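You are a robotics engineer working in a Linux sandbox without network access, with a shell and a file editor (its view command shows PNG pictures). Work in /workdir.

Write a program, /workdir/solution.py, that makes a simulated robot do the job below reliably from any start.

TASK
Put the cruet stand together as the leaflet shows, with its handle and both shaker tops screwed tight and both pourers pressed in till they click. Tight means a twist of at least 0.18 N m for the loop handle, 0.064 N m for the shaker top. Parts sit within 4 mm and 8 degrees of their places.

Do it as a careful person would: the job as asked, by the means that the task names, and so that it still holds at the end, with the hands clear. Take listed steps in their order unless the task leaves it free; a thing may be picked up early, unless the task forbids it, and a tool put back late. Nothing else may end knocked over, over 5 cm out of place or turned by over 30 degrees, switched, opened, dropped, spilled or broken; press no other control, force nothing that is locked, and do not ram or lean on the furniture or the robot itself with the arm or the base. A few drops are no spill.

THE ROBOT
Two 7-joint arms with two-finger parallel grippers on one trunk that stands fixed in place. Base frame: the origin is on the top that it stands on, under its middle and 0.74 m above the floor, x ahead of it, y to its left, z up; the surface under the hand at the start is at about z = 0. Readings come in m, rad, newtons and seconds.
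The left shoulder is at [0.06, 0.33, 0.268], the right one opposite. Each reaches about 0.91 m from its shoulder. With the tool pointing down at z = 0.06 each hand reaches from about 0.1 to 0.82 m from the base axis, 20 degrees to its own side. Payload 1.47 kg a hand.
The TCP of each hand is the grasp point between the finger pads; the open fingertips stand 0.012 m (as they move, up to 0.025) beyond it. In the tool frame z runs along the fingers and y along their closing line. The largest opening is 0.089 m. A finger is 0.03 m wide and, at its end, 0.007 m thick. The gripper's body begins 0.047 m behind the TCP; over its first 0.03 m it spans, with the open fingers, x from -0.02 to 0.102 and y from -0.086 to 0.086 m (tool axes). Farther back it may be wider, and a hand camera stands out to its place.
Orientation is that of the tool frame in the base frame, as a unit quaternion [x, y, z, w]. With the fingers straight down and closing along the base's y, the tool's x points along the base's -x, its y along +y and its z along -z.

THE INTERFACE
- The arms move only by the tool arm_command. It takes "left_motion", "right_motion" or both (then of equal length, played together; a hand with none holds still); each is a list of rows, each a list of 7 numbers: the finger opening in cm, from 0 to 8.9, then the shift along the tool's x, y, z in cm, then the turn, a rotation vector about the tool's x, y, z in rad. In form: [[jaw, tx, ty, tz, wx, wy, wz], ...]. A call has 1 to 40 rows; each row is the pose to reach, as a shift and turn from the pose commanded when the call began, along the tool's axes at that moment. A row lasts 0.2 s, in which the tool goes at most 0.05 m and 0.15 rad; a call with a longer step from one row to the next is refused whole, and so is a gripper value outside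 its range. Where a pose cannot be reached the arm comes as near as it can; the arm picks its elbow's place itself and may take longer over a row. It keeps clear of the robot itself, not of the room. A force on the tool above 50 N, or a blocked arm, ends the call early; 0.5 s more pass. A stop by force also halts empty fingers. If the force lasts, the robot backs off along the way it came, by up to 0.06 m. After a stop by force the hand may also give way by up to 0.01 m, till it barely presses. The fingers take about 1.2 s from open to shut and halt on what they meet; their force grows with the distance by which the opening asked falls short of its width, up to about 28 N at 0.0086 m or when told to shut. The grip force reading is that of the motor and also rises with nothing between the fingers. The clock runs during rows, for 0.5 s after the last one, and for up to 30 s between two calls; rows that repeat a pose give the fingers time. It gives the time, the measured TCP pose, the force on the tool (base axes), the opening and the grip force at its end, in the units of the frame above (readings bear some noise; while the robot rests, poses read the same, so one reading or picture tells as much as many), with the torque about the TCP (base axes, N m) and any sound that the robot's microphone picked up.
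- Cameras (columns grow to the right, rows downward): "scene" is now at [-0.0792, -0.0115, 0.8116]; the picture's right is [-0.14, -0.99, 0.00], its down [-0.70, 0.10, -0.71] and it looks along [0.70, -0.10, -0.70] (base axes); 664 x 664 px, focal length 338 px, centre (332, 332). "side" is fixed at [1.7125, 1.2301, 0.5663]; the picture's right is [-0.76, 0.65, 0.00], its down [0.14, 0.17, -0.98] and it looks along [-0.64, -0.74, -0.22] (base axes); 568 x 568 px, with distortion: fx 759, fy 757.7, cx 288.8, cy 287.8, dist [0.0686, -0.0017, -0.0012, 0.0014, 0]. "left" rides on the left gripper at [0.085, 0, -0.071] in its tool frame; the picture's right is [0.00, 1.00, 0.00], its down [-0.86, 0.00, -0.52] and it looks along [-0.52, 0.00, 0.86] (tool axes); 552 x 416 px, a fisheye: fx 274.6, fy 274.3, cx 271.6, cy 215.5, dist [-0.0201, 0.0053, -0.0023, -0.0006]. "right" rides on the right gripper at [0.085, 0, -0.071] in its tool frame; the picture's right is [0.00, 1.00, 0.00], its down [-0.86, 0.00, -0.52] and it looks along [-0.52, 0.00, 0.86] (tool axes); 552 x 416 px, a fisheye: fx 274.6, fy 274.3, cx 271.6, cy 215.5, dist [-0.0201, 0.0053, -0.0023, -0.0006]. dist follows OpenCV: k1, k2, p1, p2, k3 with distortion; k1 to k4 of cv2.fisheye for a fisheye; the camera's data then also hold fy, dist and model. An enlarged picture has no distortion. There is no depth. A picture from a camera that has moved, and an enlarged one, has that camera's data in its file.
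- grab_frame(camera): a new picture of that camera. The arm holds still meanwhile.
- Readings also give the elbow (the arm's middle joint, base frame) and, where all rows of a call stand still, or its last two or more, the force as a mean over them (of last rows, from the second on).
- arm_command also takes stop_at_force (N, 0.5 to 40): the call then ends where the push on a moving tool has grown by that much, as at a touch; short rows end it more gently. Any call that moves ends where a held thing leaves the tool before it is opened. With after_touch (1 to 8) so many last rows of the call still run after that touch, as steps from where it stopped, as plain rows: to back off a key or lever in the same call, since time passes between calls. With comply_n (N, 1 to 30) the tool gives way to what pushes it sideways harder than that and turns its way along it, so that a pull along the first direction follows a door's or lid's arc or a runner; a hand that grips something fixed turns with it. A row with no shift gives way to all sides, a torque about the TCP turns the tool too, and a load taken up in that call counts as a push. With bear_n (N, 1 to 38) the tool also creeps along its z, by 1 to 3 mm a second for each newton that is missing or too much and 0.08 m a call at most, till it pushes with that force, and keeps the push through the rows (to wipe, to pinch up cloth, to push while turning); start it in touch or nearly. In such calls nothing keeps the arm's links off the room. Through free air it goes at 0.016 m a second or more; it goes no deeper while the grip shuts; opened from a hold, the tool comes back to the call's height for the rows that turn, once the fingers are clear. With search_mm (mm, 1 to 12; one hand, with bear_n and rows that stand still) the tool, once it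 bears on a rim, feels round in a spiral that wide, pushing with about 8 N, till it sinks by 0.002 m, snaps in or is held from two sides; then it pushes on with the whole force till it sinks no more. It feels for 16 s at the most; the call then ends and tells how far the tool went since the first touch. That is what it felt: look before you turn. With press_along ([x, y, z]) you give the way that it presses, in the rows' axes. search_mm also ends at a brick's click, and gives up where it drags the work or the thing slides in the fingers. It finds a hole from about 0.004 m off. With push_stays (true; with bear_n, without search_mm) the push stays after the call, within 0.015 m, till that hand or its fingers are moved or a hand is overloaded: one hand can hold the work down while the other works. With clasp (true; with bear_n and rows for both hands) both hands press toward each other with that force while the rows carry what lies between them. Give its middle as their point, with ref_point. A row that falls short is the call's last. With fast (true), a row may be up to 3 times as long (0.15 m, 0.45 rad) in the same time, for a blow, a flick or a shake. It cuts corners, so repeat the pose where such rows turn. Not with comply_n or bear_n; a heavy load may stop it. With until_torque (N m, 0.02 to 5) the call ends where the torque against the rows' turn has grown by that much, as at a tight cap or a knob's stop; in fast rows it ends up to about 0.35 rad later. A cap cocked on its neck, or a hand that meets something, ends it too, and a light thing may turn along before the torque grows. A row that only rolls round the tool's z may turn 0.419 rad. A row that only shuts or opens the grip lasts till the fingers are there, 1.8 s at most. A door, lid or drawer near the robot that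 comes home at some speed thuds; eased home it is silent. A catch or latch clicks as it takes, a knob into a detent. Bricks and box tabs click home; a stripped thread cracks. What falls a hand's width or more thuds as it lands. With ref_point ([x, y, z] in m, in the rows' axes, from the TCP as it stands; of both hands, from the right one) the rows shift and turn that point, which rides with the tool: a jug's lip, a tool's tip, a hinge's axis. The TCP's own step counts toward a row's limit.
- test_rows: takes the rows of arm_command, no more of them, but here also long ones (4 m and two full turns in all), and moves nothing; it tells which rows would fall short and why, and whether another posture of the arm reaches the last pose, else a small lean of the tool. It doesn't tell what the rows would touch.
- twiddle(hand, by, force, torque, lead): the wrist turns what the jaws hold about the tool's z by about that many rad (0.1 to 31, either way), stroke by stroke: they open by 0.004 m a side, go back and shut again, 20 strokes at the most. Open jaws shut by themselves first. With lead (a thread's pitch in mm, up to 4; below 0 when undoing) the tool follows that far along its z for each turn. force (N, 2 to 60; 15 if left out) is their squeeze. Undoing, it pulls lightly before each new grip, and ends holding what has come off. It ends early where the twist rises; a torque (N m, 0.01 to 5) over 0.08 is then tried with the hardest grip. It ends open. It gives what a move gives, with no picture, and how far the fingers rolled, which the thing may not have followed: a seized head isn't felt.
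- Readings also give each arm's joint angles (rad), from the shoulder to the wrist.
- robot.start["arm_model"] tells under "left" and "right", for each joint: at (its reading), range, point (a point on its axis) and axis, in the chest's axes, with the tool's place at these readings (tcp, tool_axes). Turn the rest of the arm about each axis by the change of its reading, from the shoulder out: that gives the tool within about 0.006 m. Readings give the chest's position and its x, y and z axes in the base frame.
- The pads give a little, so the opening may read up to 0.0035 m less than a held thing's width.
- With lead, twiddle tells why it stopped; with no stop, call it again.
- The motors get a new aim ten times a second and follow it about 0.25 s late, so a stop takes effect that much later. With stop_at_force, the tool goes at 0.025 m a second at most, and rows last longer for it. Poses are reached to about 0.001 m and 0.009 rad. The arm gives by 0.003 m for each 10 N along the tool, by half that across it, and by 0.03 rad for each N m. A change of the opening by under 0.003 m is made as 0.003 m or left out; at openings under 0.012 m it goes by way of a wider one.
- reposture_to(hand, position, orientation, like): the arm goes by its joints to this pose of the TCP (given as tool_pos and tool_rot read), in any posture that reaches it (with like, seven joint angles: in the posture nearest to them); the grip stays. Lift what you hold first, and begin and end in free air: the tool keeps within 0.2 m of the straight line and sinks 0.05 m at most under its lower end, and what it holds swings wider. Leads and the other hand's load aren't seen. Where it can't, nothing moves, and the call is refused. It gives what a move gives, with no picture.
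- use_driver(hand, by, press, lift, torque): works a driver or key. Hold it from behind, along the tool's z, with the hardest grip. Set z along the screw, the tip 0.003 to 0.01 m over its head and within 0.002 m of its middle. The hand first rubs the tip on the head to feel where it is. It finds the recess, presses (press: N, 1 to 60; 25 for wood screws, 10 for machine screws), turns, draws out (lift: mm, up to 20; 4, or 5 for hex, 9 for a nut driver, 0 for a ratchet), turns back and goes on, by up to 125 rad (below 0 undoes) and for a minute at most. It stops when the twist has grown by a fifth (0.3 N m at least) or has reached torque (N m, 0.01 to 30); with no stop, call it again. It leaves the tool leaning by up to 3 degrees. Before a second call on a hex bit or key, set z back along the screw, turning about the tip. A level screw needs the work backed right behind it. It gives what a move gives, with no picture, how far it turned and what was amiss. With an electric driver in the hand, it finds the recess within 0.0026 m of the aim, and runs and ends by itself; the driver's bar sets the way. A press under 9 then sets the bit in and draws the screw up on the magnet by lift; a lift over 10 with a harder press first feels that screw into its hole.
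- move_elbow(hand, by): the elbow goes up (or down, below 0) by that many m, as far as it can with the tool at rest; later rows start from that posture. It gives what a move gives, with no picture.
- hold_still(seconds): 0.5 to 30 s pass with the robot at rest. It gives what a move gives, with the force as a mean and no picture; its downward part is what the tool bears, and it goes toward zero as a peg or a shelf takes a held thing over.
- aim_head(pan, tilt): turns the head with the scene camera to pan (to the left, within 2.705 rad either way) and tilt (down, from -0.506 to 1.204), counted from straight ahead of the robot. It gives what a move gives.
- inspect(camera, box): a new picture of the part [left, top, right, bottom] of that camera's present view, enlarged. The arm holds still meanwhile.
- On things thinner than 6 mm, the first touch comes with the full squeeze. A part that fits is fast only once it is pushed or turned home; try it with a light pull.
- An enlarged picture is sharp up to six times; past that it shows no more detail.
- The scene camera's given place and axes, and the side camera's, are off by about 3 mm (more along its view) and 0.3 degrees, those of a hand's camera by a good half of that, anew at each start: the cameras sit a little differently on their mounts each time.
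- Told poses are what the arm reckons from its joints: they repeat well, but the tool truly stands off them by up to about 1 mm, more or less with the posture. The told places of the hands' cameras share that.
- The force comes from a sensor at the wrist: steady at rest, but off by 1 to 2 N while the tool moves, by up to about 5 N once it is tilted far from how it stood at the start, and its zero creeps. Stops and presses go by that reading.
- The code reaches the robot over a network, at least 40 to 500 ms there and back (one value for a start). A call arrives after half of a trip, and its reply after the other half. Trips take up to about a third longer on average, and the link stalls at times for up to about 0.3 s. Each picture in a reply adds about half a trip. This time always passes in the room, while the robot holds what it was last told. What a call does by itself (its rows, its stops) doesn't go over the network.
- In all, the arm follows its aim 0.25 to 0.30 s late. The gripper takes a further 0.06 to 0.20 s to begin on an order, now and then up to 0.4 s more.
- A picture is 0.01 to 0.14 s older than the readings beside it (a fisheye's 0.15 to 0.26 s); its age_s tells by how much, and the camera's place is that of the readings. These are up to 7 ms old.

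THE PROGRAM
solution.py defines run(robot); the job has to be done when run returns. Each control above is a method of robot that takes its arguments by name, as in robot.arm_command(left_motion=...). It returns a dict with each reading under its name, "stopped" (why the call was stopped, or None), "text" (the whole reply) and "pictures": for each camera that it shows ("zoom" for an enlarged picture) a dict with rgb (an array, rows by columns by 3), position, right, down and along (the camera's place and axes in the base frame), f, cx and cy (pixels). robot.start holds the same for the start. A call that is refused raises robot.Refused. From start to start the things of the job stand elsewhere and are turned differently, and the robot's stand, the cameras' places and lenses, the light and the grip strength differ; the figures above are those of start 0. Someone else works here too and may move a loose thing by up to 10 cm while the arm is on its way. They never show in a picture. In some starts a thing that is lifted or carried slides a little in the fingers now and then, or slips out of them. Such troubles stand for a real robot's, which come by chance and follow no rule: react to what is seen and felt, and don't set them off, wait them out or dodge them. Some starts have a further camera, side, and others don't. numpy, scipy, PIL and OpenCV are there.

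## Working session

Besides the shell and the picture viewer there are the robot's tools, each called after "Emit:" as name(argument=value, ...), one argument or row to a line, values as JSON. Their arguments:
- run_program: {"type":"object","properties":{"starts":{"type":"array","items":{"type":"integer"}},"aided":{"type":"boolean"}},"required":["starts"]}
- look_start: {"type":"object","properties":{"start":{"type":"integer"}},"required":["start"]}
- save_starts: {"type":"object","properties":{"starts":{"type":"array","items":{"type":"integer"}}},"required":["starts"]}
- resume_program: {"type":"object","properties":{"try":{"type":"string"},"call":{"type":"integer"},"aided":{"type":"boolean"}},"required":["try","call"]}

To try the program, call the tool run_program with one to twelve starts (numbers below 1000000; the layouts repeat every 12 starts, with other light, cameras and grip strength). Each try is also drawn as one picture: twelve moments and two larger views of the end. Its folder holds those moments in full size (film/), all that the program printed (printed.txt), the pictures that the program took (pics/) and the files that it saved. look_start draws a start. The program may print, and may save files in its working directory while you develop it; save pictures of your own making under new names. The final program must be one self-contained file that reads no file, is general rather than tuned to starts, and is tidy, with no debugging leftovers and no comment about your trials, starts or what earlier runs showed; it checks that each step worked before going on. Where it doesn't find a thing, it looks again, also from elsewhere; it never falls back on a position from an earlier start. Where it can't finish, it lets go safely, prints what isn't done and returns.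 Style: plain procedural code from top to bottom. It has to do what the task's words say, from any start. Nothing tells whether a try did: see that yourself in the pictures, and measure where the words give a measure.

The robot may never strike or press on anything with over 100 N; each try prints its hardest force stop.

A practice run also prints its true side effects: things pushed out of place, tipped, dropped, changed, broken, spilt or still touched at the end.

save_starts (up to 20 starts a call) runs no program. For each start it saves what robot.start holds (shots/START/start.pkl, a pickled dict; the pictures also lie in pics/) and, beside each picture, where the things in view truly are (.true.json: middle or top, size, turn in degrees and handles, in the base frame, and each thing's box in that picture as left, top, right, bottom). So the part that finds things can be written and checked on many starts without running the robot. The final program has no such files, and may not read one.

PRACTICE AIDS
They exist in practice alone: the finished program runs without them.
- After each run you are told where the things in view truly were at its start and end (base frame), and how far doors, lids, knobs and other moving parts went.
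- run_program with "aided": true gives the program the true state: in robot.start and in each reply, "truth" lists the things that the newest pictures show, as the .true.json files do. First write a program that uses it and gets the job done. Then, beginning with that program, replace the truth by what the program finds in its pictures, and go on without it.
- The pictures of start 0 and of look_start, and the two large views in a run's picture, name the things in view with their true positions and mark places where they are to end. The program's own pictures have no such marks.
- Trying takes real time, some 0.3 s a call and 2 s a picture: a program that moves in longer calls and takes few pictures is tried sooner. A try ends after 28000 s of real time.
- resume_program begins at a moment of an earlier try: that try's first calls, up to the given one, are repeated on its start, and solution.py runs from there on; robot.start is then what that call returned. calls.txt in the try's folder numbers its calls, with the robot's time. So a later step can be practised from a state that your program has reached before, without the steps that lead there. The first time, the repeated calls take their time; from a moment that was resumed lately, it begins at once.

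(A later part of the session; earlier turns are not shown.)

```bash
cd /workdir && cat dev/p/5_find*
```

```text
# ---------------------------------------------------------------- finding things

# The ways in which a thing can rest, as (height of its foot, tilt); the usual way comes first.
RESTS = {'cruet': [(0, 0), (21, 90)], 'shaker': [(0, 0), (16, 90)], 'holder': [(0, 0), (14, 90)],
         'top': [(0, 0), (16, 90), (18, 180)], 'pourer': [(12, 90), (0, 0)], 'handle': [(0, 0), (8, 93)]}
# The ways in which a fallen thing may lean on others, as (height of its lowest point, tilt).
LEANS = np.vstack([grid([0, 9], [30, 45, 60, 75, 105, 120, 135]), grid([33], [75, 90, 105])])
MIDDLE = {'cruet': 40, 'shaker': 28, 'holder': 28, 'handle': 48, 'top': 9, 'pourer': 18}
# The things to look for. The plainest come first, and then no longer mislead the search for the others.
SOUGHT = ('tray 1', 'tray 2', 'dish', 'carrier', 'oil', 'vinegar', 'pepper', 'salt', 'socket 1', 'socket 2',
          'handle', 'top 1', 'top 2', 'holder', 'socket 3', 'pourer 1', 'pourer 2')


def middle(name, poses):
    poses = np.asarray(poses)
    return poses[..., :3] + MIDDLE.get(shape(name), 10) * turn(poses[..., 3], poses[..., 4])[..., 2]


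def is_round(name, tilt):
    """Whether the thing looks the same at any yaw."""
    turns = shape(name) in ('carrier', 'handle', 'tray', 'leaflet') or name == 'dish' and fitted
    return not turns and not 5 < tilt < 175


def doubt(name):
    """Notes that the thing may not be where it was seen."""
    state['doubts'].append((name, middle(name, things[name])))


def doubts(name, poses):
    """By how much these poses of the thing are marked down for earlier doubts."""
    near = [np.linalg.norm(middle(name, poses) - place, axis=-1) < 15 for doubted, place in state['doubts'] if doubted == name]
    return 0.12 * sum(near)


def rating(views, name, poses, slack):
    """How well the pictures show the thing at each pose, by its outline and its colour."""
    rates = match(views, edges(name), poses, slack)
    if name.split()[0] in COLOUR:
        gap = np.linalg.norm((colours(views, name, poses) - COLOUR[name.split()[0]]) / [0.15, 0.3, 0.5], axis=1)
        rates -= (0.4 if shape(name) == 'tray' else 0.12) * np.clip(gap - 1.2, 0, 3)
    return rates


def leans(name, pose):
    """Whether a thing that does not stand lies across something."""
    if not 5 < pose[4] < 175:
        return False
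    points = obstacles(name)
    axis = placed(line((0, 0, 0), (0, 0, skin(name)[:, 2].max()), 3), pose)
    return cKDTree(points[points[:, 2] > 10, :2]).query(axis[:, :2])[0].min() < 6


def refine(views, name, model, pose, size, slack):
    """The best pose near this one, resting in the same way, and how well its outline shows."""
    moves = [[1, 0, 0, 0, 0], [0, 1, 0, 0, 0]]
    if not is_round(name, pose[4]):
        by = 0.4 if shape(name) in ('tray', 'leaflet') else 1.5
        moves.append([*np.cross(middle(name, pose) - pose[:3], [0, 0, np.radians(by)]), by, 0])
    if leans(name, pose):
        moves.append([*(-MIDDLE[shape(name)] * np.radians(3) * turn(*pose[3:])[:, 0]), 0, 3])
    elif 5 < pose[4] < 175:
        height, tilt = min(RESTS[shape(name)], key=lambda rest: abs(rest[1] - 90))
        pose = np.array([*pose[:2], floor(middle(name, pose)) + height, pose[3], tilt])
    return climb(lambda poses, step: match(views, model, poses, max(step, slack)), pose, moves, size, slack / 4)


def scan(views, name, poses, step):
    """The best pose near any of these, which lie about step apart, and its rating."""
    model = edges(name)
    for thin, keep in ((len(model) // 24 | 1, max(3000, len(poses) // 30)), (len(model) // 70 | 1, 1500)):
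        rates = [match(views, model[::thin], part, step * 0.6) for part in np.array_split(poses, 1 + len(poses) // 80000)]
        poses = poses[np.argsort(-np.concatenate(rates))[:keep]]
    rates = rating(views, name, poses, step * 0.6)
    found = []
    for _ in range(8):
        best = poses[np.argmax(rates)]
        found.append(refine(views, name, model, best, step / 2, step / 4)[0])
        rates[(np.linalg.norm(poses[:, :3] - best[:3], axis=1) < 2.5 * step) & (np.abs(wrap(poses[:, 3] - best[3])) < 25)] = -1
    rates = rating(views, name, np.array(found), step / 4) - doubts(name, np.array(found))
    return found[np.argmax(rates)], rates.max()


def search_among(views, name, places, rests, step):
    """The best pose of the thing at any of these places, resting in any of these ways, and its rating."""
    yaws = np.arange(0, 180, 4) if shape(name) == 'tray' else np.arange(0, 360, 12)
    poses = np.vstack([grid([0], [0], [height], [0] if is_round(name, tilt) else yaws, [tilt]) for height, tilt in rests])
    poses[:, :2] -= middle(name, poses)[:, :2]
    return scan(views, name, (places[:, None] + poses).reshape(-1, 5), step) if len(places) else (None, 0)


def search(views, name):
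    """Searches for the thing in each way that it can rest: round where it was last, then on the whole table."""
    step = {'tray': 12, 'dish': 6, 'carrier': 5}.get(shape(name), 4)
    places = grid(np.arange(340, 770, step), np.arange(-680, 720, step), [0], [0], [0])
    trays = np.array([pose for other, pose in things.items() if shape(other) == 'tray' and other != name])
    if shape(name) == 'tray' and len(trays):
        places = places[np.linalg.norm(places[:, :2] - trays[0, :2], axis=1) > 200]
    elif len(trays):
        places = places[places[:, 0] < trays[:, 0].max() + 190]
        places[:, 2] = floor(places) * (name != 'dish')
    if len(state['cloth']):
        places = places[cKDTree(state['cloth'][:, :2]).query(places[:, :2])[0] > 5]
    rests, found = RESTS.get(shape(name), [(0, 0)]), []
    if name in things and shape(name) in RESTS:
        near = places[np.linalg.norm(places[:, :2] - things[name][:2], axis=1) < 130]
        found = [search_among(views, name, near, [rest], step) for rest in rests]
        beside = near[cKDTree(obstacles(name)[:, :2]).query(near[:, :2])[0] < 25]
        leaning = [(base - (skin(name) @ turn(0, tilt)[2]).min(), tilt) for base, tilt in LEANS]
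        pose, rate = search_among(views, name, beside, leaning, step)
        found.append((pose, rate - 0.05))
    handicap = 0.1 * bool(found)
    for rest in rests:
        if not any(rate > 0.5 - handicap for _, rate in found):
            pose, rate = search_among(views, name, places, [rest], step)
            found.append((pose, rate - handicap - 0.05 * (rest != rests[0])))
    return max(found, key=lambda item: item[1])


def note(name, pose):
    """Notes where a thing is. It takes along what sits on it."""
    old = things.get(name, pose)
    by = pose[3] - old[3]
    for part in things.keys() & PARTS:
        offset = things[part][:3] - old[:3]
        if offset[2] > 3 and np.linalg.norm(offset[:2]) < (75 if name == 'dish' else 8):
            things[part] = np.array([*placed(offset, [*pose[:3], by, 0]), things[part][3] + by, things[part][4]])
    things[name] = pose


def blank(views, points):
    """Wipes out the edges near these points, which a thing that has been found accounts for."""
    for view in views:
        view['lines'][nearest(view, points) < 1e5] = view['blur'] = 0


def find_cloth(views):
    """Points over a heap of red cloth, which is taken to rise steeply from its edge."""
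    xs, ys = np.arange(250, 800, 6), np.arange(-800, 1000, 6)
    places = grid(xs, ys, [0], [0], [0])
    colour = cv2.GaussianBlur(colours(views, 'cloth', places).reshape(len(xs), len(ys), 3), (0, 0), 1.5)
    red = ((colour[..., 0] > 0.31) & (colour[..., 1] < 0.28)).astype(np.uint8)
    red = cv2.morphologyEx(red, cv2.MORPH_OPEN, cv2.getStructuringElement(cv2.MORPH_ELLIPSE, (13, 13)))
    places[:, 2] = np.minimum(7 * cv2.distanceTransform(red, cv2.DIST_L2, 3).ravel(), 140)
    return places[places[:, 2] > 0, :3]


def find_leaflet():
    """The leaflet stands next to the arms; the head's camera looks down on it."""
    call('aim_head', pan=0, tilt=1.2)
    rows, columns = state['robot'].start['pictures']['scene']['rgb'].shape[:2]
    box = [columns // 5, rows // 5, columns * 4 // 5, rows * 4 // 5]
    view = prepare(call('inspect', camera='scene', box=box)['pictures']['zoom'])
    poses = grid(np.arange(100, 320, 8), np.arange(-400, 400, 8), [0], np.arange(-20, 21, 2), [0])
    pose, rate = scan([view], 'leaflet', poses, 8)
    if rate > 0.3:
        things['leaflet'] = pose


def account_for(views, name, pose):
    note(name, pose)
    for part in [name] + fitted * (name == 'dish'):
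        if shape(part) != 'tray':
            blank(views, placed(skin(part), things[part]))


def identify(views):
    """Checks in these pictures that each thing is where it was, and searches for the others. Returns the missing parts."""
    state['cloth'] = find_cloth(views)
    if len(state['cloth']):
        blank(views, state['cloth'] * [1, 1, 0])
    unknown, missing = [], []
    for name in SOUGHT:
        if name not in fitted and (name != 'socket 3' or 'handle' in fitted):
            known = name in things and name != state['loose'] and not doubts(name, things[name])
            pose, rate = refine(views, name, edges(name), things[name], 2, 1) if known else (None, 0)
            account_for(views, name, pose) if rate > 0.4 else unknown.append(name)
    for name in unknown:
        pose, rate = search(views, name)
        if name == state['loose']:  # these pictures do not tell a part in its seat from that seat
            seat = things[name] if seated(name) else seat_pose(name)
            pose, rate = max((pose, rate), (seat, max(0.31, 0.6 - doubts(name, seat))), key=lambda item: item[1])
        account_for(views, name, pose) if rate > 0.3 else missing.append(name)
    return [name for name in missing if name in PARTS]


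def survey():
    """Looks down on the table with both hands. What is not found is looked for again from elsewhere."""
    if 'leaflet' not in things:
        find_leaflet()
    for shift in ([0, 0, 0, 0, 0], [50, 40, -30, 0, 0], [-30, -40, 0, 0, 10]):
        views = []
        for hand in HANDS:
            use(hand)
            for y in (100, 290, 480):
                travel(hand, station(hand, y) + shift)
                for x, aside in grid([455, 620], [-120, 120]):
                    views.append(photo(hand, np.array([x, state['pose'][hand][1] + aside, 0]), 135))
        missing = identify(views)
        if not missing:
            return
    raise RuntimeError(f'the {missing[0]} is nowhere to be seen')


def fingers(hand):
    """Points on the hand's fingers, in the base frame."""
    tcp, tool = measured(hand)
    return hand_skin(hand_boxes(width(hand) + 4)[:2], 6) @ tool.T + tcp


def locate(view, name, pose, cover):
    """The pose of a thing in a close picture, near the given one, and its rating."""
    model = in_sight(view, edges(name), pose, cover)
    shifts = np.arange(-8, 9, 2)
    poses = pose + grid(shifts, shifts, [0], [0] if is_round(name, pose[4]) else np.arange(-12, 13, 3), [0])
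    rates = match([view], model, poses, 1.2) - 0.015 * seated(name) * np.linalg.norm(poses[:, :2] - pose[:2], axis=1)
    return refine([view], name, model, poses[np.argmax(rates)], 1, 0.4)


def look(hand, name):
    """Finds a thing exactly, in a close picture of where it should be. Returns the picture, and whether it is beyond doubt."""
    view = photo(hand, middle(name, things[name]), 110 if name in ('dish', 'carrier') else 68)
    tcp, tool = measured(hand)
    held = state['held'][hand]
    others = obstacles(name, held and held['name'], name == 'dish' and 'carrier')
    cover = np.vstack([others, fingers(hand), load(hand) @ tool.T + tcp])
    pose, rate = locate(view, name, things[name], cover)
    if shape(name) == 'top' and is_round(name, pose[4]) and not seated(name):
        flipped = np.array([*placed(np.array([0, 0, 18]), pose), pose[3], 180 - pose[4]])
        flipped, better = locate(view, name, flipped, cover)
        if better > max(rate + 0.1, 0.4):
            things[name] = flipped
            raise RuntimeError(f'the {name} lies the other way up')
    if rate < 0.3:
        doubt(name)
        raise RuntimeError(f'the {name} is not where it should be')
    note(name, pose)
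    if rate > 0.45:
        state['doubts'] = [(other, place) for other, place in state['doubts'] if other != name or np.linalg.norm(place - middle(name, pose)) > 15]
    return view, rate > 0.45


def calibrate(hand):
    """Looks at the dish from three sides. The part of its place that turns with the hand is the camera's error."""
    use(hand)
    terms, places = [], []
    for yaw in middle_yaw(hand, things['dish']) + np.array([-110, 0, 110]):
        travel(hand, [*things['dish'][:2], 150, yaw, 0])
        views = [look(hand, 'dish')[0]]
        places += list(climb(lambda poses, step: match(views, edges('dish'), poses, step), things['dish'], np.eye(5)[:3], 2)[0][:3])
        terms += list(np.hstack([np.eye(3)[:, :2], -measured(hand)[1]]))
    fit = np.linalg.lstsq(terms, places, rcond=None)[0]
    if np.abs(terms @ fit - places).max() > 1.5:
        raise RuntimeError('the dish has moved between the pictures')
    state['lens'][hand]['eye'] += fit[2:]
    things['dish'][:2] = fit[:2]
```

```bash
cd /workdir && cat dev/p/6_task*
```

```text
# ---------------------------------------------------------------- taking and setting down

# Grips on a thing that stands: its width, the fingers' opening, the height of the TCP over its foot,
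# and the pitches of the hand in the order of preference.
GRIP = {
    'dish': (9.5, 40, 75, [0]), 'carrier': (18, 40, 68, [0]), 'handle': (8, 40, 76, [0]),
    'holder': (28, 40, 63.7, [30, -30, 20, -20]), 'shaker': (32, 44, 63.7, [30, -30, 20, -20]),
    'top': (32, 44, 29.7, [30, -30]), 'cruet': (21, 34, 123, [0]), 'pourer': (24, 34, 32, [-45]),
}
# Grips on a thing that lies, from which a quarter turn stands it up: width, opening, the TCP's place along it, pitch.
TIP = {'pourer': (24, 34, 32, 45), 'top': (32, 44, 26, 60), 'shaker': (32, 44, 48, 45), 'holder': (28, 40, 48, 45),
       'cruet': (42, 54, 66, 45), 'handle': (16, 60, 40, 48)}
# Grips on a thing that lies, from straight above: width, opening, places along it, and the pads' depth under its axis.
LIFTS = {
    'pourer': [(24, 32, (18, 11, 25, 5, 31), 3), (23.5, 32, (18, 11, 25), -3), (6, 14, (43, 48), 3), (14, 20, (-7, -9), 2.5)],
    'top': [(32, 42, (7, 0, 14), 5)], 'shaker': [(32, 42, (28, 18, 38), 5)], 'holder': [(28, 38, (28, 18, 38), 5)],
    'cruet': [(42, 52, (40, 28, 52), 5)], 'handle': [(16, 26, (24, 12), 4), (49, 60, (71.5,), 3)],
}
SLIDE = 16  # how far a carried thing may have slid down in the fingers
AROUND = np.arange(0, 360, 10.0)
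DABS = 0.55 * np.sqrt(np.arange(32))[:, None] * heading(137.5 * np.arange(32))  # a spiral of places round a hole


def nearer_hand(name):
    return min(HANDS, key=lambda hand: np.linalg.norm(things[name][:2] - shoulder(hand)[:2]))


def sizes(name):
    """The width at which the thing is held as it rests now, and the opening for that."""
    return (TIP if things[name][4] > 45 else GRIP)[shape(name)][:2]


def grips(hand, name, pose, pitch):
    """The hand's poses that hold the thing, were it at this pose. If it does not stand, they can tip it up."""
    kind = shape(name)
    if pose[4] < 45:
        yaws = {'carrier': pose[3] + AROUND[::9], 'handle': pose[3] + AROUND[9::18]}.get(kind, AROUND)
        height, aside = pose[2] + GRIP[kind][2], 24.3 * np.sin(np.radians(pitch)) * (kind == 'pourer')
    else:
        aside, pitch = TIP[kind][2:]
        height = floor(middle(name, pose)) + heading(pitch) @ [24.5, 15, 0] + 1.3
        yaws, aside = ([pose[3]], aside) if pose[4] < 135 else (AROUND, 13.7)
    return within_wrist(hand, [[*(pose[:2] + aside * heading(yaw)[:2]), height, yaw, pitch] for yaw in yaws])


def best(hand, poses, opening, points):
    """The pose with the most room, and that room. Among roomy poses the wrist's middle is preferred."""
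    gaps = merit(hand, poses, opening, points)
    i = np.argmax(np.minimum(gaps, 12) - np.abs(poses[:, 3] - middle_yaw(hand, poses)) / 100 - np.arange(len(poses)) / 1000)
    return poses[i], gaps[i]


def grasp(hand, name, options, fit=None):
    """Looks at the thing twice from close by, and shuts the fingers on it at the best of options(pose)."""
    size, opening = fit or sizes(name)
    use(hand)
    grip, gap = best(hand, options(things[name]), opening, obstacles(name))
    if gap < 0.5:
        doubt(name)
        travel(hand, [*things[name][:2], 210, middle_yaw(hand, things[name]), 0])
        look(hand, name)
        raise RuntimeError(f'there is no room to take the {name}')
    # A part in its seat is found by what it sits on, unless the camera looks straight down on it.
    shown = SEATS[name][0] if seated(name) and grip[4] < 15 else name
    # A standing loop shows its yaw only when it is seen face on.
    aside = np.copysign(90, middle_yaw(hand, grip) - grip[3]) * (shown == 'handle' and things[name][4] < 45)
    state['jaw'][hand] = state['opening'] = opening
    travel(hand, grip + [0, 0, 60, aside, 0])
    for turned, height in ((aside, 55), (0, 35)):
        sure = look(hand, shown)[1]
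        poses = options(things[name])
        grip = poses[np.argmin(np.linalg.norm(poses - grip, axis=1))]
        glide(hand, [grip + [0, 0, 55, turned, 0], grip + [0, 0, height, turned, 0]])
    state['rest'] = reading(hand, 'ft_force'), reading(hand, 'ft_torque')
    move(hand, grip, step=6, stop_at_force=6)
    if actual(hand)[2] > grip[2] + 2 or not -4 < set_jaws(hand, 0) - size < 2.5:
        state['failed'].append(grip)
        if not sure:
            doubt(name)
        raise RuntimeError(f'the fingers did not get hold of the {name}')


def hold(hand, name):
    """Notes how the hand holds the thing, which the fingers have set in their middle."""
    pose, grip = things[name], state['pose'][hand]
    tcp, tool = measured(hand)
    state['held'][hand] = dict(name=name, origin=grip, foot=(pose[:3] - tcp) @ tool * [1, 0, 1],
                               axes=tool.T @ turn(grip[3] if is_round(name, pose[4]) else pose[3], pose[4]))
    state['loose'] = None


def carried(hand, pose):
    """The pose of what the hand holds, were the hand at this pose."""
    held, tool = state['held'][hand], tool_axes(pose)
    axes = tool @ held['axes']
    yaw = np.degrees(np.arctan2(-axes[0, 1], axes[1, 1]))
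    tilt = np.degrees(np.arctan2(axes[:, 2] @ heading(yaw), axes[2, 2]))
    return np.array([*(pose[:3] + tool @ held['foot']), yaw + 180 * (tilt < -45), abs(tilt)])


def check_hold(hand):
    """Looks at what the hand holds, for how far it has slid down and how far aside the camera takes it to be."""
    held = state['held'][hand]
    name, pose = held['name'], carried(hand, actual(hand))
    tcp, tool = measured(hand)
    pose[:3] = tcp + tool @ held['foot']
    view = photo(hand, middle(name, pose), 110 if name == 'carrier' else 55)
    model = in_sight(view, edges(name), pose, fingers(hand))
    moves = [[*tool[:, 1], 0, 0]]
    if name != 'handle':  # its loop is seen edge on, which does not show its height
        moves.append([0, 0, 1, 0, 0])
        poses = pose + grid([0], [0], np.arange(-SLIDE, 2), [0], [0])
        pose = poses[np.argmax(match([view], model, poses, 0.8))]
    pose, rate = climb(lambda poses, step: match([view], model, poses, step), pose, moves, 0.8)
    if rate > 0.25:
        held['foot'] = (pose[:3] - tcp) @ tool


def carrying_to(hand, place, yaw, pitch):
    """The hand's pose, at this yaw and pitch, that brings the foot of what it holds to the place."""
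    foot = tool_axes([0, 0, 0, yaw, pitch]) @ state['held'][hand]['foot']
    return np.array([*(np.asarray(place)[:3] - foot), yaw, pitch])


def lower(hand, goal, clear, force=5):
    """Goes down to the goal, feeling its way for the last clear mm. Returns how far over the goal it is stopped."""
    glide(hand, raised(goal, clear))
    move(hand, raised(goal, -3), step=force / 2, stop_at_force=force)
    return actual(hand)[2] - goal[2]


def release(hand):
    state['held'][hand] = None
    set_jaws(hand, state['opening'])
    glide(hand, raised(actual(hand), 60), step=15)


def let_go(hand):
    """After a mishap: puts back what the hand still holds, opens it and lifts it clear."""
    held = state['held'][hand]
    if held and width(hand) > 1:
        if not held.get('returned'):
            held['returned'] = True
            travel(hand, raised(held['origin'], 25))
        move(hand, [*state['pose'][hand][:2], held['origin'][2] - 3, *state['pose'][hand][3:]], step=3, stop_at_force=5)
    state['held'][hand] = None
    if state['jaw'][hand] == 0:
        set_jaws(hand, state['opening'])
    if state['pose'][hand][2] < 220:
        move(hand, raised(actual(hand), 60), step=5, stop_at_force=8)


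# ---------------------------------------------------------------- things that lie, or stand in a tight place

def open_spots(hand, points):
    """A few places that are well clear of these points and handy for the hand, the best one first."""
    homes = np.array([things[n] for n in things if shape(n) in ('tray', 'dish')])
    spots = grid(homes[:, 0].mean() + np.arange(-90, 121, 15), np.arange(homes[:, 1].min() - 120, homes[:, 1].max() + 121, 15))
    far = np.linalg.norm(spots - [500, 0.75 * shoulder(hand)[1]], axis=1)
    rates = np.minimum(cKDTree(points[:, :2]).query(spots)[0], 70) - far / 30
    chosen = []
    for _ in range(10):
        chosen.append(spots[np.argmax(rates)])
        rates[np.linalg.norm(spots - chosen[-1], axis=1) < 50] = -np.inf
    return chosen


def put_down(hand, name):
    """Sets the part that has just been taken down in the open, turned as far toward its usual rest as the wrist allows."""
    hold(hand, name)
    pitches = np.arange(-45, 61)
    tilts = np.array([carried(hand, np.array([0, 0, 0, 0, pitch]))[4] for pitch in pitches])
    height, tilt = min(RESTS[shape(name)], key=lambda rest: max(np.abs(tilts - rest[1]).min(), 3))
    pitch = pitches[np.argmin(np.abs(tilts - tilt))]
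    points = obstacles(name)
    body = np.vstack([load(hand), hand_skin(hand_boxes(width(hand))[:1], 8)])
    plans = []
    for spot in open_spots(hand, points):
        for goal in within_wrist(hand, [[*spot, 0, yaw, pitch] for yaw in AROUND[::2]]):
            goal[:2] += spot - middle(name, carried(hand, goal))[:2]
            goal[2] = floor(spot) - (body @ tool_axes(goal)[2]).min()
            pose = np.array([*carried(hand, goal)[:2], floor(spot) + height, carried(hand, goal)[3], tilt])
            gap = merit(hand, goal, state['opening'], points)[0]
            if tilt > 45 and gap > 0:  # it has to be taken again
                gap = min(gap, merit(hand, grips(hand, name, pose, 0), TIP[shape(name)][1], points).max())
            plans.append((min(gap, 15) - abs(goal[3] - state['pose'][hand][3]) / 100, gap, goal, pose))
        _, gap, goal, pose = max(plans, key=lambda plan: plan[0])
        if gap > 6:
            break
    if gap < 0.5:
        raise RuntimeError(f'there is no room to put the {name} down')
    travel(hand, raised(goal, 30))
    lower(hand, goal, SLIDE)
    things[name] = pose
    release(hand)
    look(hand, name)


def roll_clear(hand, name):
    """Rolls a lying thing under the shut fingertips, to the side where it has more room. It goes half as far as they do."""
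    size, _, places, _ = LIFTS[shape(name)][0]
    crown = np.array([0, 0, places[0]])
    tree = cKDTree(obstacles(name)[:, :2])
    sides = things[name][3] + np.array([90, -90])
    way = max(heading(sides), key=lambda way: tree.query((placed(crown, things[name]) + 20 * way)[:2])[0])
    grasp(hand, name, lambda pose: within_wrist(
        hand, [[*(placed(crown, pose) - 9 * way + [0, 0, size / 2 + 26]), yaw, 0] for yaw in sides]), (0, 0))
    push(hand, [0, 0, 7], state['rest'][0])
    move(hand, state['pose'][hand] + [*(36 * way), 0, 0], step=4)
    things[name] = things[name] + [*(18 * way), 0, 0]
    release(hand)
    look(hand, name)


def take_lying(hand, name):
    """Takes a lying thing from straight above, after rolling it clear if there is no room for the fingers."""
    def options(pose, places, depth):
        return within_wrist(hand, [[*(placed(np.array([0, 0, along]), pose) + [0, 0, 24.3 - depth]), pose[3] + flip, 0]
                                   for along in places for flip in (0, 180)])
    lifts = LIFTS[shape(name)]
    for rolls_left in (2, 1, 0):
        # A grip over the axis stays above the rims, wherever they are, and so needs less room.
        gaps = [best(hand, options(things[name], places, depth), opening, obstacles(name))[1] * (4 if depth < 0 else 1)
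                for _, opening, places, depth in lifts]
        if max(gaps) > 2.5 or not rolls_left:
            break
        roll_clear(hand, name)
    size, opening, *where = lifts[np.argmax(np.minimum(gaps, 4))]
    grasp(hand, name, lambda pose: options(pose, *where), (size, opening))


def make_ready(hand, name):
    """Moves a part from a tight place into the open, and stands it up. A pourer is tipped up only on its way."""
    for moves in range(3):
        pose, points, pitches = things[name], obstacles(name), GRIP[shape(name)][3]
        gap = max(best(hand, grips(hand, name, pose, pitch), sizes(name)[1], points)[1] for pitch in pitches)
        tight = gap < 3 and not moves
        if leans(name, pose) or tight and not is_round(name, pose[4]) and pose[4] > 5:
            take_lying(hand, name)
        elif tight and pitches[0]:
            grasp(hand, name, lambda pose: grips(hand, name, np.array([*pose[:2], floor(pose), 0, 0]), 0))
        elif pose[4] > 45 and shape(name) != 'pourer':
            grasp(hand, name, lambda pose: grips(hand, name, pose, 0))
        else:
            return
        put_down(hand, name)


# ---------------------------------------------------------------- the stand as a whole

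def turn_stand(hand, by):
    """Lifts the stand just off the table by its handle, and turns it."""
    def options(pose):
        poses = grips(hand, 'handle', pose, 0)
        return poses[[np.argmin(np.abs(poses[:, 3] + by / 2 - middle_yaw(hand, pose)))]]
    grasp(hand, 'handle', options)
    start = state['pose'][hand]
    move(hand, raised(start, 9), step=3)
    stopped = move(hand, start + [0, 0, 9, by, 0], swing=6, until_torque=0.15)
    end = np.array([*start[:3], state['pose'][hand][3], 0])
    move(hand, raised(end, -3), step=2, stop_at_force=16)
    note('dish', things['dish'] + end - start)
    release(hand)
    look(hand, 'dish')
    if stopped:
        raise RuntimeError('the stand did not turn freely')


def present(hand, rate, enough):
    """Turns the stand, if need be, till rate() finds enough room for the work at hand."""
    rates, kept = [], dict(things)
    for by in sorted(range(-160, 181, 20), key=abs):
        note('dish', things['dish'] + [0, 0, 0, by, 0])
        rates.append((min(rate(), enough), -abs(by), by))
        things.update(kept)
        if rates[-1][0] >= enough or 'handle' not in fitted:
            break
    by = max(rates)[2]
    parts = int(np.ceil(abs(by) / 120))
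    for _ in range(parts):
        turn_stand(hand, by / parts)


def plan_setting(hand, name):
    """The hand's pose that sets the part in its seat, at a pitch at which it can be taken too, and the room."""
    _, opening, _, pitches = GRIP[shape(name)]
    points = obstacles(name, SEATS[name][0])
    plans = []
    for pitch in pitches:
        goal, gap = best(hand, grips(hand, name, seat_pose(name), pitch), opening, points[points[:, 2] > 40])
        if gap > 0:
            gap = min(gap, best(hand, grips(hand, name, things[name], pitch), sizes(name)[1], obstacles(name))[1] + 3)
        plans.append((min(gap, 6), -len(plans), goal))
        if gap >= 6:
            break
    gap, _, goal = max(plans)
    return goal, gap


def feel_for_seat(hand, goal, sunk, force):
    """Dabs round a rim with what the hand holds, till it sinks to less than sunk mm over the goal."""
    for aside in DABS:
        pose = actual(hand)
        if pose[2] - goal[2] < sunk:
            break
        dab = goal + [*aside, 0, 0]
        glide(hand, [raised(pose, 3), [*dab[:2], pose[2] + 3, *dab[3:]]], step=2)
        move(hand, raised(dab, -3), step=force / 2, stop_at_force=force)


def deliver(hand, name, yaw, pitch):
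    """Carries the part over its seat, looks at the part and the seat once more, and lowers it into that seat."""
    base, _, entry = SEATS[name]
    hold(hand, name)
    lookout = carrying_to(hand, raised(seat_pose(name), entry + 24), yaw, pitch)
    if base != 'dish':
        lookout[:3] += 35 * heading(yaw) if pitch > 0 else [0, 0, 55]
        lookout = best(hand, lookout + grid([0], [0], [0, 25, 50, 75], [0], [0]), width(hand), obstacles(name))[0]
    travel(hand, lookout)
    check_hold(hand)
    look(hand, base)
    goal = carrying_to(hand, seat_pose(name), yaw, pitch)
    if base != 'dish' and pitch > 0:
        travel(hand, raised(goal, entry + SLIDE))
    sunk, force = min(entry * 0.55, SLIDE), 5 if base == 'dish' else 3
    lower(hand, goal, entry + SLIDE, force)
    feel_for_seat(hand, goal, sunk, force)
    # A threaded part that sinks no deeper anywhere has slid in the fingers, and its thread has caught.
    if actual(hand)[2] - goal[2] > (SLIDE if shape(name) in ('handle', 'top') else sunk):
        raise RuntimeError(f'the {name} does not go into its seat')
    if actual(hand)[2] - goal[2] > 1.5:
        move(hand, [*actual(hand)[:2], *raised(goal, -3)[2:]], step=2, stop_at_force=5)
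    things[name] = pose = np.array([*seat_pose(name)[:3], carried(hand, goal)[3], 0])
    state.update(loose=name, turned=0.0, sunk=0.0)
    release(hand)
    look(hand, name)
    if not seated(name):
        doubt(name)
        raise RuntimeError(f'the {name} is not in its seat')
    if name == 'handle':  # the stud centres it better than a picture shows
        things[name] = pose


def insert(name):
    """Sets a part loosely in its seat, unless it is there already."""
    if not seated(name):
        hand = nearer_hand(name)
        make_ready(hand, name)
        present(hand, lambda: plan_setting(hand, name)[1], 5)
        goal, gap = plan_setting(hand, name)
        if gap < 0.5:
            raise RuntimeError(f'there is no room to set the {name}')
        grasp(hand, name, lambda pose: grips(hand, name, pose, goal[4]))
        deliver(hand, name, *goal[3:])


def hand_at_stand():
    """The hand that has worked last."""
    return min(HANDS, key=lambda hand: np.linalg.norm(state['pose'][hand][:2] - things['dish'][:2]))


# ---------------------------------------------------------------- the steps

def square_up(hand):
    """Takes the dish's square post anew till the opening shows that the pads lie on its faces."""
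    way = 1
    for _ in range(6):
        before = width(hand)
        off = np.degrees(np.arcsin(np.clip((before / 8.1) ** 2 - 1, 0, 1))) / 2
        if off < 3:
            return
        set_jaws(hand, 24)
        glide(hand, state['pose'][hand] + [0, 0, 0, way * off, 0])
        if set_jaws(hand, 0) > before + 0.2:
            way = -way
    raise RuntimeError('the fingers do not lie square on the post')


def place_dish():
    """Sets the dish where both hands can work on it, with its post at a known yaw."""
    hand = nearer_hand('dish')
    points = obstacles('dish')
    spots = grid(np.arange(470, 561, 10), np.arange(-200, 201, 10), [0])
    free = cKDTree(points[points[:, 2] < 30, :2]).query(spots[:, :2])[0]
    spot = spots[np.argmin(np.linalg.norm(spots - [500, 10, 0], axis=1) + 10 * np.maximum(0, 112 - free))]
    grasp(hand, 'dish', lambda pose: grips(hand, 'dish', pose, 0)[::9])
    square_up(hand)
    hold(hand, 'dish')
    goal = carrying_to(hand, spot, state['pose'][hand][3] + wrap(10 - state['pose'][hand][3], 90), 0)
    travel(hand, raised(goal, 24))
    if lower(hand, goal, SLIDE) > SLIDE - 2:
        raise RuntimeError('the dish does not come down on the table')
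    things['dish'] = np.array([*spot, 190, 0])
    release(hand)
    look(hand, 'dish')
    state['site'] = things['dish'][:2].copy()


def fit_carrier():
    if not seated('carrier'):
        # The post's yaw holds only as long as nothing has moved or touched the dish.
        if np.linalg.norm(things['dish'][:2] - state.pop('site', np.inf)) > 8:
            place_dish()
            del state['site']
        hand = nearer_hand('carrier')

        def options(pose):
            poses = grips(hand, 'carrier', pose, 0)
            return poses[np.abs(poses[:, 3] + wrap(things['dish'][3] - pose[3]) - middle_yaw(hand, things['dish'])) < 140]
        grasp(hand, 'carrier', options)
        deliver(hand, 'carrier', state['pose'][hand][3] + wrap(things['dish'][3] - things['carrier'][3]), 0)
    things['dish'][3] = things['carrier'][3]
    fitted.append('carrier')


def tighten_handle(hand, force):
    """Turns the handle on in small steps and returns the twist. A loop that is nearly in line is brought into line."""
    push(hand, [0, 0, force], state['rest'][0])
    most = 0
    for _ in range(12):
        send(hand, state['pose'][hand] - [0, 0, 0, 3, 0])
        twist = (reading(hand, 'ft_torque') - state['rest'][1])[2]
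        most = max(most, twist)
        if most > 0.28 and not (twist == most < 0.5 and 4 < wrap(state['pose'][hand][3] - things['dish'][3], 180) < 20):
            break
    return most


def fit_handle():
    insert('handle')
    hand = hand_at_stand()
    grasp(hand, 'handle', lambda pose: grips(hand, 'handle', pose, 0))
    goal, last = state['pose'][hand].copy(), middle_yaw(hand, things['dish']) - 90
    force = twist = 0
    for _ in range(16):
        move(hand, [*goal[:2], goal[2] - 2, *state['pose'][hand][3:]])
        goal[2:4] = goal[2] - (state['pose'][hand][3] - last) / 360, last
        stopped = move(hand, raised(goal, -2), until_torque=0.1)
        if stopped:
            force = min(force + 5, 20)
            twist = tighten_handle(hand, force)
        things['handle'][2:4] = max(74, goal[2] - GRIP['handle'][2]), actual(hand)[3] + 90
        if twist > 0.25:
            break
        if not stopped:
            move(hand, goal)
            set_jaws(hand, 68)
            glide(hand, goal + [0, 0, 0, 180, 0], swing=23)
            set_jaws(hand, 0)
    else:
        raise RuntimeError('the handle does not come tight')
    yaw = things['handle'][3]
    set_jaws(hand, 14)
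    release(hand)
    look(hand, 'dish')
    things['handle'][2:4] = 74, yaw
    fitted.append('handle')


def fill_ring(name):
    insert(name)
    fitted.append(name)


def stroke_range(hand, name):
    """The widest run of poses, counter-clockwise, through which the hand can turn a top on its shaker."""
    runs = [[]]
    for pitch in GRIP['top'][3]:
        poses = grips(hand, name, raised(seat_pose(name), -4), pitch)
        poses = poses[np.argsort(poses[:, 3])]
        runs.append([])
        for pose, gap in zip(poses, merit(hand, poses, 40, obstacles(name, SEATS[name][0]), lift=14)):
            runs[-1].append(pose) if gap > 2.5 else runs.append([])
    return np.array(max(runs, key=len))


def fit_top(name):
    """Screws a top down. The push keeps the shaker from turning along till the twist is about twice what is asked."""
    insert(name)
    hand = hand_at_stand()
    present(hand, lambda: len(stroke_range(hand, name)), 9)
    run = stroke_range(hand, name)
    if len(run) < 4:
        raise RuntimeError(f'there is no room to turn the {name}')
    grasp(hand, name, lambda pose: np.array([[*pose[:2], pose[2] + GRIP['top'][2], *grip[3:]] for grip in run]))
    entry, first, last = state['pose'][hand], run[-1, 3], run[0, 3]
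    tight, limit = False, state['turned'] + 1400
    while not tight and state['turned'] < limit:
        start, press = state['pose'][hand], 8 if state['turned'] < 1000 else 12
        move(hand, raised(start, -press))
        height = actual(hand)[2]
        stopped = move(hand, [*start[:2], start[2] - press, last, start[4]], until_torque=0.09)
        stroke = start[3] - actual(hand)[3]
        state['turned'] += max(stroke, 10)
        state['sunk'] += height - actual(hand)[2]
        tight = stopped and state['sunk'] > 3 and state['turned'] > (600 if stroke < 50 else 900)
        if not stopped:
            move(hand, raised(state['pose'][hand], press))
        things[name][2] = seat_pose(name)[2] - min(6, state['turned'] / 130)
        set_jaws(hand, 40)
        glide(hand, [*entry[:2], things[name][2] + GRIP['top'][2] + 2, first, entry[4]])
        set_jaws(hand, 0)
    goal = state['pose'][hand]
    push(hand, [0, 0, 13], state['rest'][0])
    move(hand, [*state['pose'][hand][:3], min(entry[3], first - 30), entry[4]], swing=4)
    move(hand, raised(actual(hand), -1))
    set_jaws(hand, 40)
    glide(hand, [*goal[:3], *entry[3:]])
    release(hand)
    look(hand, name)
    if not tight:
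        raise RuntimeError(f'the {name} does not come tight')
    fitted.append(name)


def fit_pourer(name):
    """Sets a pourer in its cruet's neck, and presses on its collar, with the spout between the fingers, till it clicks."""
    state['snapped'] = False
    insert(name)
    hand, cruet = hand_at_stand(), SEATS[name][0]

    def plan():
        poses = within_wrist(hand, [[*raised(things[name], 50)[:3], yaw, 0] for yaw in AROUND])
        return best(hand, poses, 12, obstacles(name, cruet))
    present(hand, lambda: plan()[1], 5)
    goal, gap = plan()
    if gap < 0.5:
        raise RuntimeError(f'there is no room to press the {name}')
    use(hand)
    state['jaw'][hand] = 12
    travel(hand, raised(goal, 55))
    look(hand, name)
    goal[:2] = things[name][:2]
    rest = reading(hand, 'ft_force')
    if abs(lower(hand, raised(goal, -4), 45) - 4) > 4:
        doubt(name)
        raise RuntimeError(f'the fingers did not come down on the collar of the {name}')
    for force in (10, 17, 24, 31, 38):
        if not state['snapped']:
            push(hand, [0, 0, force], rest)
    move(hand, raised(actual(hand), 10))
    glide(hand, raised(goal, 55))
    look(hand, name)
    if not state['snapped']:
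        raise RuntimeError(f'the {name} did not click')
    fitted.append(name)
```

```bash
cd /workdir && cat dev/p/7_run* dev/p/8_dev* dev/p/9_drop*; cat dev/dv.py; cat dev/reg.py; cat /tmp/u.py
```

```text
STEPS = [
    ('setting out the dish', place_dish), *[('checking the cameras', calibrate, hand) for hand in HANDS],
    ('fitting the carrier', fit_carrier), ('screwing on the handle', fit_handle),
    *[(f'setting in the {name}', fill_ring, name) for name in ('holder', 'pepper', 'salt')],
    *[(f'screwing on {name}', fit_top, name) for name in ('top 1', 'top 2')],
    *[(f'setting in the {name}', fill_ring, name) for name in ('oil', 'vinegar')],
    *[(f'pressing in {name}', fit_pourer, name) for name in ('pourer 1', 'pourer 2')],
]


def attempt(step, *args):
    """Runs a step and tells whether it worked. After a mishap the hands let go, and everything is looked for afresh."""
    state['failed'].clear()
    for mishaps in range(8):
        try:
            if mishaps or not things:
                for hand in HANDS:
                    let_go(hand)
                survey()
            step(*args)
            return True
        except (RuntimeError, state['robot'].Refused) as mishap:
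            print(f'Mishap: {mishap}.')
    return False


def run(robot):
    begin(robot)
    left = list(STEPS)
    while left and attempt(*left[0][1:]):
        del left[0]
    for hand in HANDS * 2:
        try:
            let_go(hand)
            park(hand)
        except (RuntimeError, robot.Refused) as mishap:
            print(f'Mishap: {mishap}.')
    print(f'Not done: {"; ".join(step[0] for step in left)}.' if left else 'The cruet stand is together.')


# ---- development logger
import sys, re, pickle, time, traceback
NAMES={'cruet stand dish':'dish','ring carrier':'carrier','oil cruet':'oil','vinegar cruet':'vinegar','salt shaker':'salt','pepper shaker':'pepper','toothpick holder':'holder','loop handle':'handle','pourer':'pourer','shaker top':'top'}
DEV=dict(n=0,calls=0,truth=[],pic=None,views=[])
def LOG(*a):
    with open('log.txt','a') as f: print(*a,file=f)
def R1(p): return np.round(np.array(p,float),1).tolist()
def true_poses(truth):
    out=[]
    for t in truth:
        n=NAMES.get(t['name'])
        if not n: continue
        c=np.array(t['centre'])*1000; L=t['size'][2]*1000
        p=np.array([*(c-turn(t['yaw'],t['tilt'])@[0,0,L/2]),t['yaw'],t['tilt']])
        if t['tilt']<10: p=np.array([c[0],c[1],t['foot_top_z'][0]*1000,t['yaw'],t['tilt']])
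        if n=='handle' and t['tilt']<10: p[3]+=90
        if n=='carrier': p[:3]+=turn(t['yaw'],0)@[0,8.55,0]
        out.append((n,p,c))
    return out
def versus(name,pose,truth):
    k=name.split()[0]; lying=pose[4]>45; half={'pourer':27,'top':9,'salt':30.5,'pepper':30.5,'holder':34,'handle':48,'oil':55,'vinegar':55}.get(k,0)
    c=pose[:3]+turn(pose[3],pose[4])[:,2]*half*lying
    cand=[((c-(cc if lying else p[:3])),p) for n,p,cc in true_poses(truth) if n==k]
    if not cand: return ''
    d,p=min(cand,key=lambda a:np.linalg.norm(a[0])); return f'ERR {R1(d)} true yaw {p[3]:.0f} tilt {p[4]:.0f}'
def pack(pic): return {k:(cv2.imencode('.png',v)[1] if k=='rgb' else v) for k,v in pic.items()}
def stash(tag,**more):
    DEV['n']+=1
    pickle.dump(dict(things={k:v.copy() for k,v in things.items()},fitted=list(fitted),state={k:v for k,v in state.items() if k not in('robot','reply')},
        reply={k:v for k,v in state['reply'].items() if k!='pictures'},calls=DEV['calls'],**more),open(f'{tag}{DEV["n"]:03d}.pkl','wb'))
    return DEV['n']
_call=call
def call(control,**args):
    r=_call(control,**args); DEV['calls']+=1
    if control=='inspect':
        DEV['truth']=r.get('truth',[]); DEV['pic']=r['pictures']['zoom']; DEV['views']=DEV['views'][-23:]+[dict(pic=DEV['pic'],truth=DEV['truth'],hand=args['camera'])]
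    if control in('arm_command','reposture_to'):
        h=args.get('hand') or ('left' if 'left_motion' in args else 'right')
        extra=[l for l in r['text'].split('\n') if not re.match(r'(time|left|right|chest|head|truth)',l)]
        extra=[re.sub(r'; the commanded pose.*','',e).replace('the force on the tool changed by as much as was asked','TOUCH').replace('the torque grew by the amount asked','TORQUE') for e in extra]
        f=sys._getframe(1); names=[]
        while f and len(names)<3:
            if f.f_code.co_name not in('send','move','glide'): names.append(f.f_code.co_name)
            f=f.f_back
        p=actual(h); p[3]=wrap(p[3])
        LOG(f"#{DEV['calls']} {r['time']:.0f} {'<'.join(names[:2])} {h[0]} {R1(p)} F{r[h+'_ft_force']} T{r[h+'_ft_torque'][2]} w{r[h+'_gripper_width']*1000:.1f}",np.round(r[h+'_joint angles'],2).tolist(),*[e[:400] for e in extra])
    return r
_locate=locate
def locate(view,name,pose,cover):
    pose,rate=_locate(view,name,pose,cover)
    n=stash('k',pic=pack(DEV['pic']),name=name,truth=DEV['truth'],eye=view['eye'],axes=view['axes'],found=(pose,rate),cover=cover.astype(np.float16))
    LOG(f'   LOOK k{n:03d} {name} {R1(pose)} rate {rate:.2f} moved {np.linalg.norm(pose[:2]-things[name][:2]):.1f}',versus(name,pose,DEV['truth']))
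    return pose,rate
_check_hold=check_hold
def check_hold(hand):
    held=state['held'][hand]; before=held['foot'].copy(); _check_hold(hand); view=DEV['view']; pose,rate=DEV['climb']; name=held['name']; tcp,tool=measured(hand)
    n=stash('k',pic=pack(DEV['pic']),name=name,truth=DEV['truth'],eye=view['eye'],axes=view['axes'],found=(pose,rate),cover=fingers(hand).astype(np.float16))
    LOG(f'   INHAND k{n:03d} {name} shift',R1((pose[:3]-tcp-tool@before)@turn(actual(hand)[3],0)),f'rate {rate:.2f}',versus(name,pose,DEV['truth']))
_climb=climb
def climb(*a,**k):
    DEV['climb']=_climb(*a,**k); return DEV['climb']
_photo=photo
def photo(hand,place,size):
    view=_photo(hand,place,size); DEV['views'][-1].update(eye=view['eye'],axes=view['axes']); DEV['view']=view; return view
_identify=identify
def identify(views):
    t=time.process_time(); n=stash('s',views=[dict(v,pic=pack(v['pic'])) for v in DEV['views']]); missing=_identify(views)
    truth=[t_ for v in DEV['views'] for t_ in v['truth']]
    LOG(f'   SURVEY s{n:03d} missing {missing} {time.process_time()-t:.0f} s')
    for k,p in things.items(): LOG('      ',k,R1(p),versus(k,p,truth))
    return missing
_search=search
def search(views,name):
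    pose,rate=_search(views,name); LOG(f'      search {name} {rate:.2f}'); return pose,rate
_best=best
def best(hand,poses,opening,points):
    p,g=_best(hand,poses,opening,points)
    if sys._getframe(1).f_code.co_name=='grasp': LOG('   GRASP',hand,R1(p),'gap',round(g,1),'opening',opening)
    return p,g
_lower=lower
def lower(hand,goal,clear,force=5):
    s=_lower(hand,goal,clear,force); LOG('   LOWER short',round(s,1),'aside',R1((actual(hand)-goal)[:3]@turn(goal[3],0))[:2]); return s
_feel=feel_for_seat
def feel_for_seat(hand,goal,sunk,force):
    c=DEV['calls']; _feel(hand,goal,sunk,force)
    if DEV['calls']>c: LOG('   FEEL calls',DEV['calls']-c,R1((actual(hand)-goal)[:3]@turn(goal[3],0)))
_attempt=attempt
def attempt(step,*args):
    n=stash('a'); LOG(f'== STEP {step.__name__} {args} a{n:03d} after call {DEV["calls"]}'); ok=_attempt(step,*args)
    if step.__name__=='calibrate': LOG('   CAL',R1(state['lens'][args[0]]['eye']))
    return ok
_print=print
def print(*a,**k):
    _print(*a,**k)
    if 'file' not in k: LOG('!!',*a)


# ---- drop experiment
DROP=dict(done=set(),rng=None,parts=('handle','holder','pepper','salt','top 1','top 2','oil','vinegar','pourer 1','pourer 2'),chance=0.6,low=0.1)
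_travel=travel
def travel(hand,goal):
    held=state['held'][hand]
    if DROP['rng'] is None: DROP['rng']=np.random.default_rng(int(abs(state['robot'].start['left_tool_pos'][1]*1e5)+state['robot'].start['pictures']['left']['rgb'].sum()))
    if held and sys._getframe(1).f_code.co_name=='deliver' and held['name'] in DROP['parts'] and held['name'] not in DROP['done']:
        DROP['done'].add(held['name'])
        if DROP['rng'].random()<DROP['chance']:
            set_elbow(hand,goal); way,_=plan_way(hand,np.asarray(goal,float)); share=DROP['rng'].uniform(DROP['low'],1); n=max(5,int(share*(len(way)-1)))
            glide(hand,way[:n],25); LOG('   DROP',held['name'],round(share,2),R1(carried(hand,actual(hand))))
            state['jaw'][hand]=state['opening']; state['held'][hand]=None; move(hand,way[n:n+4],25)
            raise RuntimeError(f'the {held["name"]} was dropped')
    return _travel(hand,goal)
import os
os.environ.setdefault('PARTS','1_head 2_arm 3_move 4_see 5_find 6_task')
exec(open('/workdir/dev/vis.py').read())
src=open('/workdir/dev/p/8_dev.py').read()
exec(src[src.index('def R1'):src.index('def pack')])
def unpack(pic):
    pic=dict(pic); pic['rgb']=cv2.imdecode(pic['rgb'],1); return pic
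def restore(path):
    k=pickle.load(open(glob.glob(path)[0],'rb')); things.clear(); things.update(k['things']); fitted[:]=k['fitted']; state.clear(); state.update(k['state']); state['reply']=k['reply']
    for h in HANDS: state['lens'][h]['gains']=white_balance(cv2.imread(os.path.dirname(glob.glob(path)[0])+f'/pics/000_{h}.png')[...,::-1])
    return k
def sviews(k):
    V=[prepare(unpack(v['pic']),state['lens'][v['hand']]['gains']) for v in k['views']]
    for v,s in zip(V,k['views']):
        v.update({a:s[a] for a in('eye','axes') if a in s})
    return V,[t for v in k['views'] for t in v['truth']]
def kview(k):
    v=prepare(unpack(k['pic'])); v.update({a:k[a] for a in('eye','axes') if a in k}); return v
def bestviews(V,p,n=2):
    ok=[v for v in V if all(20<a<v['rgb'].shape[0]-20 for a in project(v,np.array(p[:3],float)))]
    return sorted(ok,key=lambda v:np.linalg.norm(v['eye']-p[:3]))[:n]
def show(run,ns,size=330,cols=3,margin=1.9):
    ims=[]
    for n in ns:
        k=restore(f'/workdir/runs/{run}/k{n:03d}.pkl'); v=kview(k); p,r=k['found']
        m=in_sight(v,edges(k['name']),p,k['cover'].astype(float))
        ims.append(label(draw(v,[(m,p)],size,margin=margin,gain=1.1),f"k{n} {k['name']} {r:.2f}"))
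    sheet(ims,cols)
"""reruns identify on saved surveys; prints worst errors"""
import sys
exec(open('/workdir/dev/dv.py').read())
cv2.setNumThreads(1)
f=sys.argv[1]; k=restore(f); V,T=sviews(k); rates={}
_s=search
def search(views,name):
    p,r=_s(views,name); rates[name]=r; return p,r
missing=identify(V); out=[]
for n,p in things.items():
    v=versus(n,p,T)
    if v and n not in fitted:
        e=np.linalg.norm(eval(v[4:v.index(']')+1]))
        if e>5: out.append(f'{n}:{v}')
print(f[5:],'missing',missing,'low',{n:round(r,2) for n,r in rates.items() if r<0.42},'cloth',len(state['cloth']),*out)
exec(open('/workdir/dev/dv.py').read())
s,nm=sys.argv[1].split(':'); 
L=open(f'runs/045_start{s}/log.txt').read()
import re
i=L.rindex('DROP '+nm) if 'DROP '+nm in L else L.index('left the tool')-150
xy=eval(re.search(r'\[.*?\]',L[i:]).group(0))[:2] if s!='60' else [505,-122]
f=f'runs/045_start{s}/'+re.search(r'SURVEY (s\d+)',L[i:]).group(1)+'.pkl'
k=restore(f); V,T=sviews(k); things[nm][:2]=xy
_s=search_among
def search_among(views,name,places,rests,step):
    t=time.process_time(); p,r=_s(views,name,places,rests,step); print(s,name,len(places),len(rests),p is not None and R1(p),round(r,2),round(time.process_time()-t),p is not None and versus(name,p,T)); return p,r
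print(identify(V))
```

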